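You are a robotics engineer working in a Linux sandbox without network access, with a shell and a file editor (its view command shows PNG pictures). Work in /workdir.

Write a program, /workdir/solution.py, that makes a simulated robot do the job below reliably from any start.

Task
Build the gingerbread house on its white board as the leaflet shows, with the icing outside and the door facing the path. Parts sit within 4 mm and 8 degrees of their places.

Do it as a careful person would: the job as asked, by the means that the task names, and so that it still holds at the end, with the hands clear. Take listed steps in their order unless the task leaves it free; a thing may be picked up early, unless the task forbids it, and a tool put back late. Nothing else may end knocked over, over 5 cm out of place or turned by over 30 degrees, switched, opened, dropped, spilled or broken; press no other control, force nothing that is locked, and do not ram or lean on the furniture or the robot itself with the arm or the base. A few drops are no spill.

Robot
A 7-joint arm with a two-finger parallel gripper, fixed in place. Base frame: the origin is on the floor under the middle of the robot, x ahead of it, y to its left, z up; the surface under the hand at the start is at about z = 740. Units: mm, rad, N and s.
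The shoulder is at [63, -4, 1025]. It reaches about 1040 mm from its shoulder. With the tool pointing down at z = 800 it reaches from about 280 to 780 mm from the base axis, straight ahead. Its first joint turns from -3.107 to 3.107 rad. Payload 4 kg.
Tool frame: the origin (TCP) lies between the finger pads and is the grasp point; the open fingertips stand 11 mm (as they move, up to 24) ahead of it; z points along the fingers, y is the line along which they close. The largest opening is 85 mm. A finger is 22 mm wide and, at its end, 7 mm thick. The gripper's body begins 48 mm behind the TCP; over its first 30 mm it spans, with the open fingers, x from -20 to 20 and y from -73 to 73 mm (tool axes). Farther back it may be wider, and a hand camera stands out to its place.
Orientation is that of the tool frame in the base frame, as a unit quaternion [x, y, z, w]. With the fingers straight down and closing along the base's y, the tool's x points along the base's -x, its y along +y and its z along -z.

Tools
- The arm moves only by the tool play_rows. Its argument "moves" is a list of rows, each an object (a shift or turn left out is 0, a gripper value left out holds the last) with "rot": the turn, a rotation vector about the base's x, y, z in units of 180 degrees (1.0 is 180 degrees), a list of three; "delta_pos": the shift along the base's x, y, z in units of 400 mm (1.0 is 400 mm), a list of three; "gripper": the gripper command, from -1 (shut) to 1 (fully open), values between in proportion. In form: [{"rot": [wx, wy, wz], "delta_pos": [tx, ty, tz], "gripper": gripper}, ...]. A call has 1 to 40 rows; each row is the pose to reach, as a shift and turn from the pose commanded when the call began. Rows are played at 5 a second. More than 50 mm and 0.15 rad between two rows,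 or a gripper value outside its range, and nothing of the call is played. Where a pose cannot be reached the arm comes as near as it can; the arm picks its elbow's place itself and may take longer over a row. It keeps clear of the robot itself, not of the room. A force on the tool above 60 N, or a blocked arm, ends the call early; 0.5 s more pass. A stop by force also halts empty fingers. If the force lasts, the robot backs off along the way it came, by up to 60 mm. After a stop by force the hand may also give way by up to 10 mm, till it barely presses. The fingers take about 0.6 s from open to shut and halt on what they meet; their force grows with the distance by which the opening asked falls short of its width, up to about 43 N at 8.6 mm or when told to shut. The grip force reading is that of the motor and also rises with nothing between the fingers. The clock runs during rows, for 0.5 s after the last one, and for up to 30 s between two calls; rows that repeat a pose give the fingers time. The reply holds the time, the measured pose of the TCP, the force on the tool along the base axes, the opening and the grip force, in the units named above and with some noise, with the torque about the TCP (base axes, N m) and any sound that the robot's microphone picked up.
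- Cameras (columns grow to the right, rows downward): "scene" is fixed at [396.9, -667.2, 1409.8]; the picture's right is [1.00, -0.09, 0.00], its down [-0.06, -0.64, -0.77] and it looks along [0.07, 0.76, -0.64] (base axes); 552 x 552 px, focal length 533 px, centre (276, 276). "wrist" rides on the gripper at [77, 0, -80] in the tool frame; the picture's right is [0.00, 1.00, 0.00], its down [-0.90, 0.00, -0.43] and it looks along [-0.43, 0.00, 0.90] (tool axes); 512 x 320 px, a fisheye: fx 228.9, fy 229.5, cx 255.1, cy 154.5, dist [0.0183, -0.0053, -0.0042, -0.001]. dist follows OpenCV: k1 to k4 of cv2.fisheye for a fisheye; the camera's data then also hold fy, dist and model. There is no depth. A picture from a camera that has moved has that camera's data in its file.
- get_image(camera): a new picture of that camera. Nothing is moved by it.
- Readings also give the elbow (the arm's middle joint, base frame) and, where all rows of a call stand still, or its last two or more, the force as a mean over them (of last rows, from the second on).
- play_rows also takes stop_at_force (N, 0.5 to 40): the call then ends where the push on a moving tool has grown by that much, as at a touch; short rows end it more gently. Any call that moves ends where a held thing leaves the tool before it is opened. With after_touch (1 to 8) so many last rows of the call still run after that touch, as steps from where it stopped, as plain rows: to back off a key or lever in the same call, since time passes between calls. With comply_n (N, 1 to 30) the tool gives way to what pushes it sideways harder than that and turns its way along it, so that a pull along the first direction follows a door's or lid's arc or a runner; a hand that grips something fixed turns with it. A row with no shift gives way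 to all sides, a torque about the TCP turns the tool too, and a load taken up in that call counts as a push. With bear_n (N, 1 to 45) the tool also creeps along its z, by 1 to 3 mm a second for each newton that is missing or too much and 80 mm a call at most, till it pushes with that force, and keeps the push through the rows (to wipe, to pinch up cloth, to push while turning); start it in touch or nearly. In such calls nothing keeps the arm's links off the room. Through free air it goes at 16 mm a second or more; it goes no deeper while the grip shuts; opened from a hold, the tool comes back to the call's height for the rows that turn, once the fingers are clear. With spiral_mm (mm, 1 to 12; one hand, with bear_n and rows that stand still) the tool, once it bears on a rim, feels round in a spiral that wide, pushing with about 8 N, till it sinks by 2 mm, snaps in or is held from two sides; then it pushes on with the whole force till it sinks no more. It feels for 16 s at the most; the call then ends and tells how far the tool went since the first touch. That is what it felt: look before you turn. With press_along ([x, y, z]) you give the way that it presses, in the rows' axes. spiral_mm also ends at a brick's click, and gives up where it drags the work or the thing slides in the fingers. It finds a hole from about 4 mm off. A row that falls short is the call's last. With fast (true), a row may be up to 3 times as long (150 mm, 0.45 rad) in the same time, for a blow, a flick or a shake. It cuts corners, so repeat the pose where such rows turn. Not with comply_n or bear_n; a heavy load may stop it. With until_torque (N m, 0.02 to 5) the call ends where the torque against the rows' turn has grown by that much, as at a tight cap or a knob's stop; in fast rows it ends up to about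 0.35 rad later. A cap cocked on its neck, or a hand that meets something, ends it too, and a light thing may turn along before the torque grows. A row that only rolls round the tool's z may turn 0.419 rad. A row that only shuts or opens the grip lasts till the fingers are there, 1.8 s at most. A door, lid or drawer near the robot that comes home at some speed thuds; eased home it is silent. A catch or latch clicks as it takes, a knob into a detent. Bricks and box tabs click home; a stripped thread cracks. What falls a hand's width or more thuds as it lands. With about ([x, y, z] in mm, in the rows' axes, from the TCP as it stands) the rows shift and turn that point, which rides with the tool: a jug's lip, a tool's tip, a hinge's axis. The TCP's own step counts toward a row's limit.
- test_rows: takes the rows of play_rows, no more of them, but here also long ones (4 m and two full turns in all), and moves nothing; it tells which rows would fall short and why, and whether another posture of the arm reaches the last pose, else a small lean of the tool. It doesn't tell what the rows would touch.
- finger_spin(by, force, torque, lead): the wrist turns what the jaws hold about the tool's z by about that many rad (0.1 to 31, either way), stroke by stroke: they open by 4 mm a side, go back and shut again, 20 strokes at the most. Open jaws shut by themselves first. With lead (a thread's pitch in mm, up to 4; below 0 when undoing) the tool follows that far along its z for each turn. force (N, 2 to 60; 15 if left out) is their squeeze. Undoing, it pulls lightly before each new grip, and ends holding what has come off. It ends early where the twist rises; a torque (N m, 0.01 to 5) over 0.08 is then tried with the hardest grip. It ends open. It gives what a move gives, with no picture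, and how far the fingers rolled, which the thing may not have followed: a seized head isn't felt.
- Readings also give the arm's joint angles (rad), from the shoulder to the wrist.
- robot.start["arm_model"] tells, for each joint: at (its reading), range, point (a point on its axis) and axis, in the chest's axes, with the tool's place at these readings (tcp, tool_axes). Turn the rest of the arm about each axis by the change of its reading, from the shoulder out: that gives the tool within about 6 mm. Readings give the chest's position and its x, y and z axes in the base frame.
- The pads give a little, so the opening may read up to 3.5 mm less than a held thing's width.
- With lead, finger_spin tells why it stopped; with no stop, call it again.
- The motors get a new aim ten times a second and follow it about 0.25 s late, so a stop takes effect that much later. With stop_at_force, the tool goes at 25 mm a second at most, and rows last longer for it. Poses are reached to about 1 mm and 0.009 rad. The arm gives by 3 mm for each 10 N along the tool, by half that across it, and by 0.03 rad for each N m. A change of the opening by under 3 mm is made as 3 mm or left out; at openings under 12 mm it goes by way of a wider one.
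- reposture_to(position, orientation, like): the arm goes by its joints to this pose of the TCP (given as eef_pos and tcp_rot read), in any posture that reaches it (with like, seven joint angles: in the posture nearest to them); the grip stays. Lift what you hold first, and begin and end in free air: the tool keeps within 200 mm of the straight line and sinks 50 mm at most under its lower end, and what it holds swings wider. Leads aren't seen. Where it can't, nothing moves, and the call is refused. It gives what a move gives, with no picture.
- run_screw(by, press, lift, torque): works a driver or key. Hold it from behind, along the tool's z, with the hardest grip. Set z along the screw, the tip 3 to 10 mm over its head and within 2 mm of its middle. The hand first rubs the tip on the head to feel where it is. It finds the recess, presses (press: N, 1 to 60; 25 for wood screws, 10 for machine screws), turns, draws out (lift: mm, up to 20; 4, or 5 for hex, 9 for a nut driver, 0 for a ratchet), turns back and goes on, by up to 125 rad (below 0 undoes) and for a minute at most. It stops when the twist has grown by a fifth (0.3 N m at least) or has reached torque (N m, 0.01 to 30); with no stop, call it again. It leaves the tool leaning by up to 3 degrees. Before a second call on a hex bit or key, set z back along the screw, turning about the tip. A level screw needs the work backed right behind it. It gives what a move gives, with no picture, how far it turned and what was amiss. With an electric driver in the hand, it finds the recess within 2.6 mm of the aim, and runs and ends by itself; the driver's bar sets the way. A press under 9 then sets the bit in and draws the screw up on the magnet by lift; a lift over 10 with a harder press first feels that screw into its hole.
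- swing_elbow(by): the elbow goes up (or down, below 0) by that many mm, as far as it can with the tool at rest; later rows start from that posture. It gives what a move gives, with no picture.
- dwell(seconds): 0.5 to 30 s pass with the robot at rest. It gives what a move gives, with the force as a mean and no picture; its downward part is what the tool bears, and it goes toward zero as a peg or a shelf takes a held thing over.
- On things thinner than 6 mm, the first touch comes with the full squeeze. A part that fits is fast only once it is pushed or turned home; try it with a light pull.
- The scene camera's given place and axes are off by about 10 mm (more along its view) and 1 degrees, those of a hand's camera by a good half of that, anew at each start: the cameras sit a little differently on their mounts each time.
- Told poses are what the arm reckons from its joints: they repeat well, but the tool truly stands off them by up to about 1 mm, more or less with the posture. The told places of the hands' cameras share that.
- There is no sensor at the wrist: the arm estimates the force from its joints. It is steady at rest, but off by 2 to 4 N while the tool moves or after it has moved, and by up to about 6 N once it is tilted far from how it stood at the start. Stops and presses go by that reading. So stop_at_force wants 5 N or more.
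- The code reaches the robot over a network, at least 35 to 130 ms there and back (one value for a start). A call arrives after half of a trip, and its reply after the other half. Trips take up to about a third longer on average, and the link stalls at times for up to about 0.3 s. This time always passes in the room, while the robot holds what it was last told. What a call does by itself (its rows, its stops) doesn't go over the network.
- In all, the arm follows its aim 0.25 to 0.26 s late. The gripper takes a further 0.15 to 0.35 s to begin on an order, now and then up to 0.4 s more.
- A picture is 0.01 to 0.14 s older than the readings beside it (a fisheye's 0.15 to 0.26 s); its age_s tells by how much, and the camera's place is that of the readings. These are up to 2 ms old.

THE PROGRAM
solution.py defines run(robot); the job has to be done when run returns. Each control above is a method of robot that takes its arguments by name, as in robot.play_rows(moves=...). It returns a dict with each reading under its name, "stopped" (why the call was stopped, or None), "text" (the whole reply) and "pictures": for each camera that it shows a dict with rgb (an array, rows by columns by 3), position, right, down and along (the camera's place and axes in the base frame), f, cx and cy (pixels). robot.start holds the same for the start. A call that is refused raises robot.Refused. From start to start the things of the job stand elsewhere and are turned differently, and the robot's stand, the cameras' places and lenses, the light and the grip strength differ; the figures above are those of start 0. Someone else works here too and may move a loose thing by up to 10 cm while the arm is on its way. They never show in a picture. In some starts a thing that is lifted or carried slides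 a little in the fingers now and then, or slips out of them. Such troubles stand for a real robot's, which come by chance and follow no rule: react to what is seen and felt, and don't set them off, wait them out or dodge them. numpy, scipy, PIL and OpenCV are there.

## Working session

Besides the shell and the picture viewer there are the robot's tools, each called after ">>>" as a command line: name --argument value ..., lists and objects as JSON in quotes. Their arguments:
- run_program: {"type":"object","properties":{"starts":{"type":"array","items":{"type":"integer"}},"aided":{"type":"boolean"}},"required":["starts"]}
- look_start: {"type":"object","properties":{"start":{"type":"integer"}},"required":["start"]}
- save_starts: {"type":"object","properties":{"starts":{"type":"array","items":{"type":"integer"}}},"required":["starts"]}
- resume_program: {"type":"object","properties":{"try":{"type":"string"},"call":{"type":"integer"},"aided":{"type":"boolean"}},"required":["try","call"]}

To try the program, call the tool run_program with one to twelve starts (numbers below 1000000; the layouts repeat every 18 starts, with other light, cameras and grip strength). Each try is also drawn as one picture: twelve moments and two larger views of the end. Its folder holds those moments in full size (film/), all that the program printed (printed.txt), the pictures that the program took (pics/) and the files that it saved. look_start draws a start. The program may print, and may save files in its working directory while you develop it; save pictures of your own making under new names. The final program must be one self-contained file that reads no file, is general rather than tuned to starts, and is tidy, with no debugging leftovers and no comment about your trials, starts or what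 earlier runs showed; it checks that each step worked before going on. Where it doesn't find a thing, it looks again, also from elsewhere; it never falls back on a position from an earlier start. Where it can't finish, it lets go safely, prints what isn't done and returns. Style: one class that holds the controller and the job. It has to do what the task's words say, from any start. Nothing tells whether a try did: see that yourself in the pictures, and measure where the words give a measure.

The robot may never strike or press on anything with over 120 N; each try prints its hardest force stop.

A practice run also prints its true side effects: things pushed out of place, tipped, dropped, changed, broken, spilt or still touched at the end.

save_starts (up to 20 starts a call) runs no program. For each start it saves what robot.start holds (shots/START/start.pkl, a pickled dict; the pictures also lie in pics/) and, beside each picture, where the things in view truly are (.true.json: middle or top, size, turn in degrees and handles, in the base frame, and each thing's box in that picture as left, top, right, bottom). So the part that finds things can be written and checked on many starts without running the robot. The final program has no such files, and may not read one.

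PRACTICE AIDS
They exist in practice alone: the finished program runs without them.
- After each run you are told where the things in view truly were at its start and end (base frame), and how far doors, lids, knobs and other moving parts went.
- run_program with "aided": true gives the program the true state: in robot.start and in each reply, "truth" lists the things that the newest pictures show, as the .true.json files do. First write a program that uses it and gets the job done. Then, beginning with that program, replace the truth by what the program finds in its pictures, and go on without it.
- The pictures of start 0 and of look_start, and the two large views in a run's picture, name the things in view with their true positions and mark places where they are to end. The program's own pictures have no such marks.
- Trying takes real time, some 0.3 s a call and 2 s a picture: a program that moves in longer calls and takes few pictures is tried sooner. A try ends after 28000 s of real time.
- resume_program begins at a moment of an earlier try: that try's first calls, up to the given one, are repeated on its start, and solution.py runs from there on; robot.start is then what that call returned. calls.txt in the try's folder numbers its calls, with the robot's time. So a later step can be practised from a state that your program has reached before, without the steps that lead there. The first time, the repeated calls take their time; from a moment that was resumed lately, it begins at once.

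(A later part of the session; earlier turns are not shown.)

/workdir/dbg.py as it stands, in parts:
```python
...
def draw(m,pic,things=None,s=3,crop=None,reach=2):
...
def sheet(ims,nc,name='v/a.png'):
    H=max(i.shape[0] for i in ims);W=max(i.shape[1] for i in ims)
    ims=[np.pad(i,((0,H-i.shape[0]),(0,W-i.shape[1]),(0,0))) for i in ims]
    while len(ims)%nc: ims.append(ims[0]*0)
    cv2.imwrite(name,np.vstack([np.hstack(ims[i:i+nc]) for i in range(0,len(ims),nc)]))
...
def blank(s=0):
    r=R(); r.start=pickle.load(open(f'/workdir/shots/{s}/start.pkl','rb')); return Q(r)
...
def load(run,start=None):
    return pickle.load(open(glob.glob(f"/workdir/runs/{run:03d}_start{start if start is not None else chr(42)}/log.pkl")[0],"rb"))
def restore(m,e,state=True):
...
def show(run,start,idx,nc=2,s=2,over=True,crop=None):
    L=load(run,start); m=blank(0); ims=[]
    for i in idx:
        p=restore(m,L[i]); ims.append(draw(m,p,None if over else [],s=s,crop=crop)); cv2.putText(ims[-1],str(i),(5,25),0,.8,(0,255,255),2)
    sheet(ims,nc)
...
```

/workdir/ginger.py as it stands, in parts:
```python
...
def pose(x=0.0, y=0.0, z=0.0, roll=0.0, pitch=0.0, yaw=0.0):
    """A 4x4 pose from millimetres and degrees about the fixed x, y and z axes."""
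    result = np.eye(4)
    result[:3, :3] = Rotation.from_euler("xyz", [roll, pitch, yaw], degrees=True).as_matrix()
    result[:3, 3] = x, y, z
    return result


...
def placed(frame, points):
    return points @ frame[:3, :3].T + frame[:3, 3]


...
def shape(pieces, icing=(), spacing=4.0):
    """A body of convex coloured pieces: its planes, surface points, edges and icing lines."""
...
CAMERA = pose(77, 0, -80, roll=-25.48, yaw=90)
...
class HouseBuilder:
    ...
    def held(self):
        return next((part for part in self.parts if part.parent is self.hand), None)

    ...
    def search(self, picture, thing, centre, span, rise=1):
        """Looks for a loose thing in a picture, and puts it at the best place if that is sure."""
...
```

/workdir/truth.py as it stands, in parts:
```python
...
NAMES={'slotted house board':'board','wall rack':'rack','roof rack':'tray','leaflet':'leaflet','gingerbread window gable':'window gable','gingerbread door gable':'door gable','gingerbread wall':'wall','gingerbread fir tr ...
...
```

```bash
cd /workdir && cat > show.py <<'E'
from dbg import *
# show.py run:start:idx ...   (first arg 'no' = without overlay)
a=sys.argv[1:]; over=True
if a[0]=='no': over=False; a=a[1:]
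m=blank(0); ims=[]; cache={}
s=2 if len(a)<=4 else 1.25
for x in a:
    r,st,i=map(int,x.split(':'))
    if (r,st) not in cache: cache={(r,st):load(r,st)}
    p=restore(m,cache[r,st][i]); ims.append(draw(m,p,None if over else [],s=s)); cv2.putText(ims[-1],x,(5,25),0,.8,(0,255,255),2)
sheet(ims,2 if len(a)<=4 else 3)
E
python show.py 21:19:34 21:31:69 21:25:28 21:18:43
```

```text
(no output)
```

View /workdir/v/a.png

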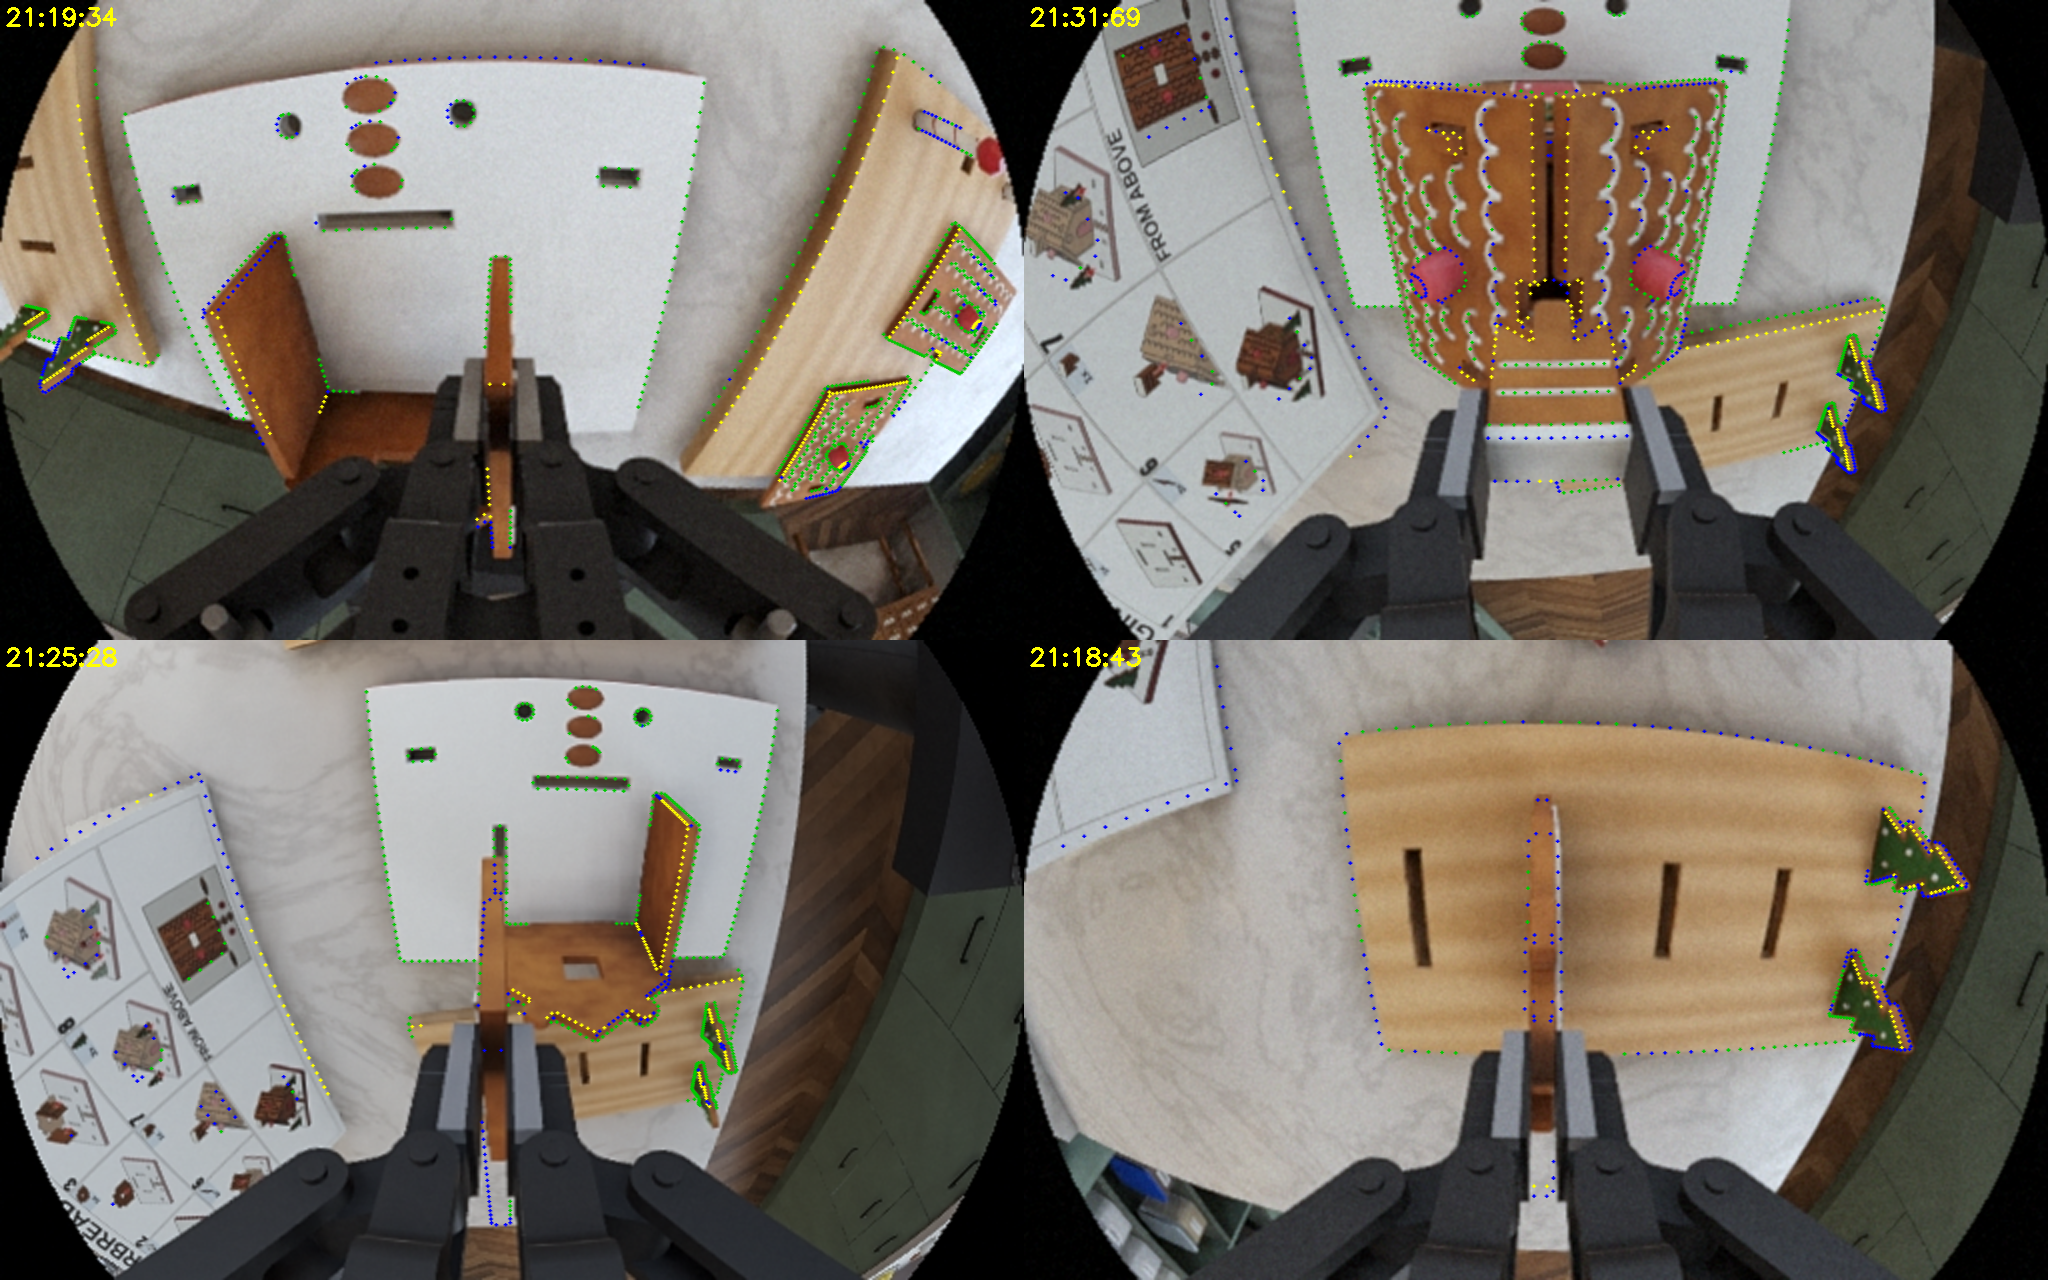

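```bash
cd /workdir && cat > slides.py <<'E'
from dbg import *
import sys,re
m=blank(0)
def events(run,s):
    L=load(run,s); prev=None; out=[]
    for i,e in enumerate(L):
        th=e['state'][0]; held=[k for k,(p,l) in enumerate(th) if p==-1]
        if not held or e['camera']!='wrist': prev=None; continue
        part=m.things[held[0]]; d=e['data']
        told=pose(*d['position']); told[:3,:3]=np.array([d['right'],d['down'],d['along']]).T
        tool=told@np.linalg.inv(CAMERA)
        mine=placed(tool@th[held[0]][1],part.shape.centre)
        c=[t for t in e['truth'] or [] if NAMES.get(t['name'])==part.name]
        if not c: out.append((i,e['tag'],part.name,'unseen')); continue
        t=min(c,key=lambda t:np.linalg.norm(mine-t['centre']))
        loc=placed(np.linalg.inv(tool),np.array(t['centre'],float))
        if prev is None or prev[0]!=held[0]: t0=e['reply']['clock']; z0=tool[2,3]
        elif np.linalg.norm(loc-prev[1])>2.2:
            out.append((i,e['tag'],part.name,'moved',(loc-prev[1]).round(0).tolist(),'t %.0f-%.0f'%(prev[2]-t0,e['reply']['clock']-t0),'z %.0f-%.0f'%(prev[3]-z0,tool[2,3]-z0),'tilt',t['tilt'],'gap',e['reply']['finger_gap'],'F',prev[4]))
        prev=(held[0],loc,e['reply']['clock'],tool[2,3],e['reply']['gripper_force'])
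    return out
if __name__=='__main__':
  for a in sys.argv[1:]:
    for f in sorted(glob.glob(f'runs/{int(a):03d}_start*/log.pkl')):
        s=int(re.search(r'start(\d+)',f)[1])
        for o in events(int(a),s): print(a,s,*o)
E
python slides.py 19 21
```

```text
19 12 22 approach wall moved [-5.0, -0.0, 119.0] t 0-4 z 0-101 tilt 8 gap 0.0 F 32.4
19 2 12 approach window gable moved [-1.0, 3.0, -1.0] t 0-14 z 0-100 tilt 1 gap 6.8 F 30.4
19 2 47 approach roof moved [2.0, -2.0, -1.0] t 2-10 z 27-192 tilt 40 gap 18.0 F 16.0
19 2 64 approach chimney moved [1.0, -2.0, 1.0] t 0-9 z 0-166 tilt 1 gap 18.0 F 30.6
19 5 20 approach window gable moved [-1.0, -0.0, 3.0] t 5-7 z 102-12 tilt 0 gap 6.8 F 33.4
19 5 60 approach roof moved [-36.0, -32.0, 126.0] t 2-7 z 28-127 tilt 0 gap 12.4 F 16.3
19 5 67 take roof moved [-1.0, -1.0, 4.0] t 0-2 z 0-28 tilt 2 gap 17.2 F 16.0
19 5 68 approach roof moved [-69.0, -21.0, 114.0] t 2-8 z 28-197 tilt 40 gap 12.4 F 13.9
19 5 110 approach chimney moved [-2.0, 1.0, 2.0] t 114-120 z 97-171 tilt 0 gap 18.0 F 33.3
19 5 139 approach tree moved [-0.0, -2.0, 3.0] t 0-13 z 0-132 tilt 1 gap 6.8 F 33.3
21 18 10 approach window gable moved [-22.0, -5.0, 148.0] t 2-4 z 28-149 tilt 1 gap 0.0 F 22.5
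21 18 43 take door gable moved [-0.0, -0.0, 25.0] t 0-2 z 0-29 tilt 0 gap 6.7 F 22.7
21 19 9 take window gable moved [-5.0, -0.0, 16.0] t 0-2 z 0-28 tilt 1 gap 6.7 F 29.1
21 19 49 approach wall moved [2.0, 0.0, 2.0] t 2-10 z 28-159 tilt 4 gap 6.7 F 28.7
21 19 97 take wall moved [2.0, 0.0, 16.0] t 0-2 z 0-28 tilt 1 gap 6.7 F 29.1
21 19 135 approach wall moved [1.0, 0.0, 2.0] t 2-10 z 28-158 tilt 2 gap 6.7 F 28.6
21 19 167 approach wall moved [2.0, 0.0, 2.0] t 2-10 z 28-158 tilt 4 gap 6.7 F 28.2
21 19 172 sink wall moved [-2.0, -1.0, -2.0] t 28-35 z 14-12 tilt 2 gap 6.7 F 28.6
21 19 185 put door gable moved [-0.0, -0.0, 5.0] t 18-22 z 39-19 tilt 1 gap 6.7 F 28.5
21 19 192 approach roof moved [-0.0, 0.0, 6.0] t 2-9 z 27-162 tilt 41 gap 17.6 F 17.9
21 19 210 approach chimney moved [1.0, -0.0, 3.0] t 2-7 z 28-193 tilt 1 gap 18.4 F 29.3
21 19 224 approach tree moved [0.0, -0.0, 6.0] t 2-16 z 28-188 tilt 0 gap 6.7 F 28.6
21 24 64 approach chimney moved [-2.0, 0.0, 4.0] t 2-7 z 28-193 tilt 1 gap 18.1 F 35.3
21 25 27 take wall moved [9.0, -1.0, 20.0] t 0-2 z 0-28 tilt 9 gap 6.8 F 21.9
21 25 45 take roof moved [7.0, 0.0, 34.0] t 0-2 z 0-29 tilt 0 gap 13.2 F 10.2
21 25 52 approach roof moved [-4.0, -15.0, 139.0] t 2-4 z 28-129 tilt 0 gap 12.4 F 10.6
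21 25 73 approach roof moved [-38.0, -11.0, 117.0] t 2-4 z 29-119 tilt 0 gap 13.2 F 10.6
21 27 28 approach wall moved [1.0, -1.0, 1.0] t 2-17 z 28-160 tilt 3 gap 6.7 F 39.7
21 27 59 approach roof moved [-14.0, 2.0, 40.0] t 16-17 z 123-33 tilt 0 gap 10.8 F 23.1
21 29 42 approach door gable moved [-2.0, -1.0, -0.0] t 2-15 z 28-129 tilt 0 gap 6.8 F 31.6
21 29 60 approach roof moved [-2.0, -0.0, 4.0] t 2-9 z 28-218 tilt 40 gap 17.6 F 15.6
21 29 69 approach chimney moved [1.0, 2.0, 4.0] t 2-10 z 28-194 tilt 1 gap 18.0 F 31.6
21 29 78 approach tree moved [-2.0, -1.0, 11.0] t 2-15 z 28-189 tilt 1 gap 6.8 F 31.9
21 31 28 approach wall moved [2.0, -2.0, 1.0] t 2-17 z 28-159 tilt 2 gap 6.8 F 34.4
21 31 37 approach door gable moved [1.0, 1.0, 7.0] t 2-9 z 28-158 tilt 1 gap 6.8 F 33.8
21 31 77 approach tree moved [0.0, -0.0, 3.0] t 9-12 z 189-39 tilt 0 gap 6.8 F 34.8
21 34 16 approach window gable moved [1.0, -2.0, 0.0] t 2-11 z 28-129 tilt 0 gap 6.8 F 31.6
21 34 25 approach wall moved [-3.0, 1.0, 1.0] t 2-15 z 29-128 tilt 0 gap 6.8 F 31.0
21 34 43 approach door gable moved [-2.0, 0.0, -0.0] t 2-9 z 28-128 tilt 0 gap 6.8 F 31.5
21 34 63 approach roof moved [-0.0, -2.0, -1.0] t 2-12 z 28-166 tilt 39 gap 18.0 F 12.1
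```

```bash
cd /workdir && ls && wc -l ginger.py && sed -n 1,330p ginger.py
```

```text
__pycache__
ba.py
cols.pkl
dbg.py
dev.py
dev_wrapper.py
ed.py
ev.py
exp.json
exp1.py
explib.py
ginger.py
he14.npy
lay.py
leaf.pkl
old
pics
plantest.py
resume.json
runs
sheet.py
shots
show.py
slides.py
solution.py
start0
t10.py
t11.py
t12.py
t13.py
t14.py
t15.py
t16.py
t20.pkl
t20.py
t21.py
t22.py
t23.py
truth.py
v
vis.py
1315 ginger.py
"""Builds the gingerbread house of the leaflet on its slotted board."""
import itertools
from types import SimpleNamespace

import cv2
import numpy as np
from scipy.ndimage import gaussian_filter1d, map_coordinates
from scipy.spatial import ConvexHull
from scipy.spatial.transform import Rotation

TABLE = 740.0
SHOULDER = np.array([60.0, 0.0, 1025.0])
UPPER_ARM, FOREARM, HAND = 420.7, 314.5, 309.5
FINGERTIP, LIFT = 24.0, 28.0
SHORTEST_SPAN, LONGEST_SPAN, FULL_SPAN = 265.0, 727.0, 734.5
PLAIN, WHITE, GINGER, WOOD, RED, GREEN, DARK, INK, BRIGHT, HIDDEN = range(10)
TINTS = np.array([[0.92, 0.92, 0.92], [1.0, 1.0, 1.0], [0.7, 0.42, 0.22], [1.05, 0.87, 0.6], [0.7, 0.2, 0.25],
                  [0.2, 0.4, 0.2], [0.3, 0.3, 0.3], [0.5, 0.35, 0.3], [1.12, 1.15, 1.17], [0.2, 0.2, 0.2]])
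SURVEY = [(600, 70), (600, -230), (560, 380)]
SURE = {"board": 0.6, "rack": 0.7, "tray": 0.6, "leaflet": 0.45}


def pose(x=0.0, y=0.0, z=0.0, roll=0.0, pitch=0.0, yaw=0.0):
    """A 4x4 pose from millimetres and degrees about the fixed x, y and z axes."""
    result = np.eye(4)
    result[:3, :3] = Rotation.from_euler("xyz", [roll, pitch, yaw], degrees=True).as_matrix()
    result[:3, 3] = x, y, z
    return result


def nudge(step):
    """A 4x4 pose from a shift and a rotation vector."""
    result = pose(*step[:3])
    result[:3, :3] = Rotation.from_rotvec(step[3:]).as_matrix()
    return result


def offset(start, end):
    """The shift and rotation vector from one pose to another, in the first one's axes."""
    change = np.linalg.inv(start) @ end
    return np.r_[change[:3, 3], Rotation.from_matrix(change[:3, :3]).as_rotvec()]


def placed(frame, points):
    return points @ frame[:3, :3].T + frame[:3, 3]


def unit(vectors):
    return vectors / (np.linalg.norm(vectors, axis=-1, keepdims=True) + 1e-12)


def box(xs, ys, zs):
    return list(itertools.product(xs, ys, zs))


def upright(outline, ys=(-3.5, 3.5)):
    return [(x, y, z) for x, z in outline for y in ys]


def level(outline, zs):
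    return [(x, y, z) for x, y in outline for z in zs]


def arc(x, y, radius, start=0, end=360, count=13, squash=1.0):
    angles = np.radians(np.linspace(start, end, count))
    return list(zip(x + radius * np.cos(angles), y + squash * radius * np.sin(angles)))


def turned(profile, count=17):
    return [point for radius, z in profile for point in level(arc(0, 0, radius, count=count), [z])]


def mirrored(outline):
    return outline + [(-x, z) for x, z in reversed(outline)]


def dots_along(corners, spacing):
    """Evenly spread points on a polyline, with their tangents."""
    rows = []
    for start, end in zip(np.array(corners[:-1], float), np.array(corners[1:], float)):
        count = max(1, round(np.linalg.norm(end - start) / spacing))
        rows += [np.r_[start + (end - start) * (k + 0.5) / count, unit(end - start)] for k in range(count)]
    return rows


def shape(pieces, icing=(), spacing=4.0):
    """A body of convex coloured pieces: its planes, surface points, edges and icing lines."""
    planes, cloud, edges, skins = [], [], [], {}
    for colour, corners in pieces:
        hull = ConvexHull(np.array(corners, float))
        planes.append(np.unique(hull.equations.round(5) + 0.0, axis=0))
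        for face, (triangle, others) in enumerate(zip(hull.simplices, hull.neighbors)):
            points = hull.points[triangle]
            count = int(np.linalg.norm(points - np.roll(points, 1, 0), axis=1).max() / spacing) + 1
            shares = np.array([(i, j, count - i - j) for i in range(count + 1) for j in range(count + 1 - i)])
            cloud += list(shares @ points / count)
            area = np.linalg.norm(np.cross(points[1] - points[0], points[2] - points[0]))
            skins.setdefault(colour, []).append((area, points))
            for k, other in enumerate(others):
                if other > face and hull.equations[face, :3] @ hull.equations[other, :3] < 0.999:
                    edges += dots_along(np.delete(points, k, 0), spacing)
    cloud, edges = np.array(cloud), np.array(edges)
    cloud = cloud[np.unique((cloud / [spacing, spacing, spacing]).round(), axis=0, return_index=True)[1]]
    edges = edges[np.unique(edges[:, :3].round(), axis=0, return_index=True)[1]]
    corners = np.vstack([corners for _, corners in pieces])
    centre = (corners.min(0) + corners.max(0)) / 2
    counts = [len(group) for group in planes]
    chance, probes = np.random.default_rng(0), []
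    for areas, triangles in (map(np.array, zip(*skin)) for skin in skins.values()):
        chosen = triangles[chance.choice(len(areas), 70, p=areas / areas.sum())]
        probes.append(np.einsum("nk,nkj->nj", chance.dirichlet([1, 1, 1], 70), chosen))
    rim = edges[chance.choice(len(edges), 120), :3]
    probes.append(rim + 8 * unit((rim - centre) / np.ptp(corners, axis=0)))
    return SimpleNamespace(
        planes=np.vstack(planes), owner=np.repeat(np.arange(len(counts)), counts),
        starts=np.cumsum([0] + counts[:-1]), colours=np.array([colour for colour, _ in pieces]),
        corners=corners, cloud=np.vstack([cloud, corners]), edges=edges, probes=np.vstack(probes),
        icing=np.array([dot for line in icing for dot in dots_along(line, spacing)]).reshape(-1, 6),
        centre=centre, radius=np.linalg.norm(corners - centre, axis=1).max())


def tab(half):
    return GINGER, box((-half, half), (-3.5, 3.5), (0, -8)) + box((2 - half, half - 2), (-1.5, 1.5), [-10])


def piped(outline):
    return upright(outline, [-3.9])


def gable_shape(door):
    pieces = [(GINGER, upright(mirrored([(55, 0), (55, 65), (0, 111.15)]))), tab(30)]
    peg = upright([(28.3, 0), (28.3, 9), (30.7, 12), (41.9, 12), (44.3, 9), (44.3, 0)])
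    pieces += [(GINGER, placed(pose(z=111.15, pitch=40, yaw=yaw), np.array(peg))) for yaw in (0, 180)]
    icing = [piped(mirrored([(51, 3), (51, 62.5), (0.01, 105.5)]))]
    if door:
        doorway = [(15.5, 2)] + arc(0, 35.2, 15.5, 0, 180, 9) + [(-15.5, 2)]
        return shape(pieces + [(RED, upright(doorway, (-3.7, -3)))], icing + [piped(doorway)])
    frame = mirrored([(0.01, 37.5), (14, 37.5), (14, 65.5), (0.01, 65.5)])
    return shape(pieces + [(HIDDEN, box((-12, 12), (-3.6, 3.6), (40, 64)))], icing + [piped(frame)])


def wall_shape():
    windows = [(WHITE, box((x - 12.5, x + 12.5), (-4, -3), (16.5, 41.5))) for x in (-22.5, 22.5)]
    scallops = [piped(arc(x, 58, 7.5, 200, 340, 5)) for x in np.arange(-37.5, 38, 15)]
    return shape([(GINGER, box((-49, 49), (-3.5, 3.5), (0, 63))), tab(24)] + windows, scallops)


def tree_shape():
    tiers = [mirrored(side) for side in ([(22, 0), (9.4, 23)], [(18, 23), (7, 44)], [(13, 44), (0, 66)])]
    painted = [mirrored(side) for side in ([(19.4, 1.5), (7.7, 23)], [(15.4, 24.5), (5.3, 44)], [(10.4, 45.5), (0, 63)])]
    return shape([(GINGER, upright(tier)) for tier in tiers] + [tab(8)]
                 + [(GREEN, upright(tier, (-3.8, -3))) for tier in painted], spacing=3)


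def roof_shape():
    pieces = [(GINGER, box(xs, (-44, top), (0, 7)))
              for xs, top in (((-70, -9.8), 43.6), ((-9.8, 9.8), 35.5), ((9.8, 70), 43.6))]
    pieces += [(DARK, box((x - 4.6, x + 4.6), (-1.15, 16.65), (6, 7.1))) for x in (-53.5, 53.5)]
    pieces.append((RED, turned([(9.2, 7), (9.2, 15), (8, 19.5), (4.6, 23), (0.5, 24)])))
    rows = {31: np.arange(-60, 61, 15), 13.6: (-37.5, -22.5, 22.5, 37.5), -3.4: (-30, -15, 15, 30),
            -16.6: np.arange(-52.5, 53, 15), -30.6: np.arange(-60, 61, 15)}
    return shape(pieces, [level(arc(x, y, 7.5, 205, 335, 4), [7.4]) for y, xs in rows.items() for x in xs])


def chimney_shape():
    pieces = [(WHITE, box((-17.6, 17.6), (-9.1, 9.1), (50.7, 54.6))),
              (GINGER, box((-17, 17), (-8, 8), (20.5, 50.5))),
              (GINGER, upright(mirrored([(4, 0), (6, 2), (6, 20.5)]), (-8, 8)))]
    pieces += [(GINGER, upright([(6 * s, 20.5), (17 * s, 11.5), (17 * s, 20.5)], (-8, 8))) for s in (-1, 1)]
    return shape(pieces, [upright([(-15, z), (15, z)], [y]) for z in (30, 40) for y in (-8.4, 8.4)], spacing=3)


def stick_shape():
    ball = turned(arc(0, 61.5, 8.5, -80, 80, 7))
    return shape([(RED, ball), (WHITE, turned([(3.5, 0), (5, 1.5), (5, 55)]))], spacing=3)


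def board_shape():
    slots = [(0, 71.3, 30.5, 3.9), (0, -35.3, 30.5, 3.9), (51.4, 18, 3.9, 24.6), (-51.4, 18, 3.9, 24.6),
             (98.6, -54.7, 8.5, 3.9), (-98.6, -54.7, 8.5, 3.9)]
    pieces = [(BRIGHT, box((-130, 130), (-100, 100), (-20, 0))),
              (RED, box((-130.3, 130.3), (-100.3, 100.3), (-16, -4)))]
    pieces += [(DARK, box((x - a, x + a), (y - b, y + b), (-1, 0.05))) for x, y, a, b in slots]
    pieces += [(DARK, level(arc(x, -79.7, 5.35), (-1, 0.05))) for x in (-35.9, 35.9)]
    pieces += [(GINGER, level(arc(0, y, 11, count=17, squash=0.67), (-0.2, 0.3))) for y in (-53, -71, -89)]
    return shape(pieces, spacing=6)


def hand_shape(gap, fingers_only=False):
    """The gripper at an opening, with its camera and the wrist, in tool axes."""
    half = gap / 2
    tip = FINGERTIP - 57 * (1 - np.sqrt(1 - ((half - 5) / 57) ** 2))
    pieces = [box((-20, 20), (-75, 75), (-78, -48)),
              box((-38, 38), (-45, 45), [-100]) + box((-22, 22), (-70, 70), [-78]),
              turned([(47, -100), (47, -HAND - 46)], 9),
              box((66, 102), (-14, 14), (-120, -80)) + box([38], (-14, 14), (-132, -103)),
              box((-57, -30), (-20, 20), (-128, -84)), box((0, 83), (-47, 47), (-166, -138))]
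    for s in (-1, 1):
        pieces.append(box((-11, 11), (s * half, s * (half + 7)), (tip, tip - 37.5))
                      + box((-11, 11), [s * (half + 14)], (tip - 6.5, tip - 37.5)))
        pieces.append(box((-14, 14), (s * (half + 2), s * (half + 15)), [tip - 28])
                      + box((-20, 20), (s * (half + 4), s * (half + 37 - 0.13 * gap)), [tip - 44])
                      + box((-20, 20), (s * 8, s * (64 + 0.13 * gap)), [-65]))
    return shape([(HIDDEN, piece) for piece in (pieces[:1] + pieces[6:] if fingers_only else pieces)], spacing=40)


def cast(body, origin, rays):
    """Where rays first meet a shape: distance, colour and surface normal, all in the shape's axes."""
    distance, colour, normal = np.full(len(rays), np.inf), np.zeros(len(rays), int), np.zeros((len(rays), 3))
    middle = body.centre - origin
    near = np.flatnonzero(middle @ middle - (unit(rays) @ middle) ** 2 < body.radius ** 2 + 1)
    slope = rays[near] @ body.planes[:, :3].T + 1e-12
    reach = -(body.planes[:, :3] @ origin + body.planes[:, 3]) / slope
    inward = np.where(slope < 0, reach, -np.inf)
    enter = np.maximum.reduceat(inward, body.starts, axis=1)
    leave = np.minimum.reduceat(np.where(slope > 0, reach, np.inf), body.starts, axis=1)
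    enter[(enter > leave) | (enter < 0)] = np.inf
    piece = enter.argmin(1)
    distance[near], colour[near] = enter.min(1), body.colours[piece]
    normal[near] = body.planes[np.where(body.owner == piece[:, None], inward, -np.inf).argmax(1), :3]
    return distance, colour, normal


def leaflet_shape():
    """The leaflet leans back from its lower edge; its brown pictures tell where it stands."""
    pictures = [(96, 52, 25, 24), (-95, 58, 24, 22), (-40, 235, 10, 11), (55, 232, 17, 12), (147, 232, 19, 14),
                (-147, 138, 17, 16), (-50, 112, 25, 10), (50, 137, 19, 16), (150, 137, 19, 16)]
    pieces = [(WHITE, box((-210, 210), (0, 3), (0, 297)))]
    pieces += [(INK, box((x - a, x + a), (-0.3, 1), (z - b, z + b))) for x, z, a, b in pictures]
    return shape([(colour, placed(pose(roll=-27), np.array(corners))) for colour, corners in pieces], spacing=12)


def rack_shape(half_width):
    return shape([(WOOD, box((-half_width, half_width), (-150, 150), (-16, 0)))], spacing=8)


def gap_to(body, points):
    """How near the points come to a shape, negative if one is inside."""
    low, high = body.corners.min(0) - 40, body.corners.max(0) + 40
    points = points[((points > low) & (points < high)).all(1)]
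    sides = points @ body.planes[:, :3].T + body.planes[:, 3]
    return np.maximum.reduceat(sides, body.starts, axis=1).min(initial=40.0)


def wrist_of(tool):
    return tool[:3, 3] - HAND * tool[:3, 2] - SHOULDER


def arm_joints(tool):
    """Joint angles for a tool pose with the elbow up, or None where the arm can't get there."""
    wrist = wrist_of(tool)
    span = np.linalg.norm(wrist)
    if not SHORTEST_SPAN < span < FULL_SPAN:
        return None
    elbow = np.arccos((span ** 2 - UPPER_ARM ** 2 - FOREARM ** 2) / (2 * UPPER_ARM * FOREARM))
    turn = np.arctan2(wrist[1], wrist[0])
    lean = np.arccos(wrist[2] / span) - np.arcsin(FOREARM * np.sin(elbow) / span)
    rest = Rotation.from_euler("ZY", [turn, lean + elbow]).as_matrix().T @ tool[:3, :3] * [-1, -1, 1]
    joints = np.array([turn, lean, 0, elbow, -np.arctan2(rest[1, 2], rest[0, 2]), np.arccos(rest[2, 2]),
                       -np.arctan2(rest[2, 1], -rest[2, 0])])
    return joints if abs(turn) < 1.6 and abs(joints[4]) < 2.8 and joints[5] < 2.04 else None


def tool_poses(joints):
    """The tool's poses for rows of joint angles with the elbow up."""
    upper = Rotation.from_euler("ZY", joints[:, :2])
    lower = Rotation.from_euler("ZY", np.c_[joints[:, 0], joints[:, 1] + joints[:, 3]])
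    axes = (lower * Rotation.from_euler("ZYZ", joints[:, 4:] * [-1, 1, -1])).as_matrix() * [-1, -1, 1]
    poses = np.tile(np.eye(4), (len(joints), 1, 1))
    poses[:, :3, :3] = axes
    poses[:, :3, 3] = (SHOULDER + upper.apply([0, 0, UPPER_ARM]) + lower.apply([0, 0, FOREARM])
                       + HAND * axes[:, :, 2])
    return poses


def strain(tool):
    """How awkward a tool pose is for the arm: 0 is easy, infinite is out of reach."""
    joints = arm_joints(tool)
    if (joints is None or np.linalg.norm(wrist_of(tool)) > LONGEST_SPAN
            or abs(joints[4]) > 2.3 or not 0.15 < joints[5] < 1.98 or abs(joints[6]) > 2.85):
        return np.inf
    excess = [0.75 - joints[3], joints[3] - 2.2, joints[5] - 1.75, 0.5 - joints[5], abs(joints[6]) - 2.5]
    return 60 * np.maximum(excess, 0).sum()


def straight(start, end, step, turn=6.3):
    """Poses on the straight way from one pose to another, some mm or degrees apart, the first one left out."""
    change = offset(start, end)
    count = int(max(np.linalg.norm(change[:3]) / step, np.degrees(np.linalg.norm(change[3:])) / turn)) + 1
    return [start @ nudge(change * k / count) for k in range(1, count + 1)]


def swing(stations, fineness=1):
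    """Poses on the way through these joint angles, a row apart or some times finer."""
    poses = []
    for start, end in zip(stations[:-1], stations[1:]):
        rough = tool_poses(np.linspace(start, end, 9))
        steps = np.array([offset(a, b) for a, b in zip(rough[:-1], rough[1:])])
        count = int(8 * max(np.linalg.norm(steps[:, :3], axis=1).max() / 32,
                            np.linalg.norm(steps[:, 3:], axis=1).max() / 0.12)) + 1
        poses += list(tool_poses(np.linspace(start, end, count * fineness + 1)[1:]))
        poses.append(poses[-1])
    return poses


def raised(tool, height):
    """A tool pose lifted by some height, and pointed outward where the arm would be too short for that."""
    lifted = pose(z=height) @ tool
    outward = Rotation.from_rotvec(unit(np.cross(wrist_of(tool), [0, 0, 1])) * np.radians(0.5)).as_matrix()
    for _ in range(80):
        joints = arm_joints(lifted)
        if np.linalg.norm(wrist_of(lifted)) > LONGEST_SPAN or (joints is not None and joints[5] > 1.95):
            lifted[:3, :3] = outward @ lifted[:3, :3]
    return lifted


def ramp(values, low, high):
    return np.clip((values - low) / (high - low), 0, 1)


def likenesses(rgb):
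    """For each pixel of a white-balanced picture, how much it looks like each of the colours."""
    red, green, blue = np.moveaxis(np.log(cv2.GaussianBlur(rgb, (0, 0), 0.7) + 0.03), 2, 0)
    hue, strength = np.degrees(np.arctan2(green - blue, red - green)), np.hypot(red - green, green - blue)
    maps = np.zeros(rgb.shape[:2] + (HIDDEN + 1,), np.float32)
    tinted, grey = ramp(strength, 0.1, 0.25), ramp(strength, 0.3, 0.15)
    woody = ramp(hue, 49, 54) * ramp(strength, 0.68, 0.55)
    maps[..., WOOD] = tinted * woody * ramp(hue, 80, 70)
    maps[..., GINGER] = tinted * (1 - woody) * ramp(hue, 20, 32) * ramp(hue, 70, 60) * ramp(red, -1.2, -0.7)
    maps[..., RED] = ramp(strength, 0.15, 0.4) * ramp(np.abs(hue), 30, 18)
```

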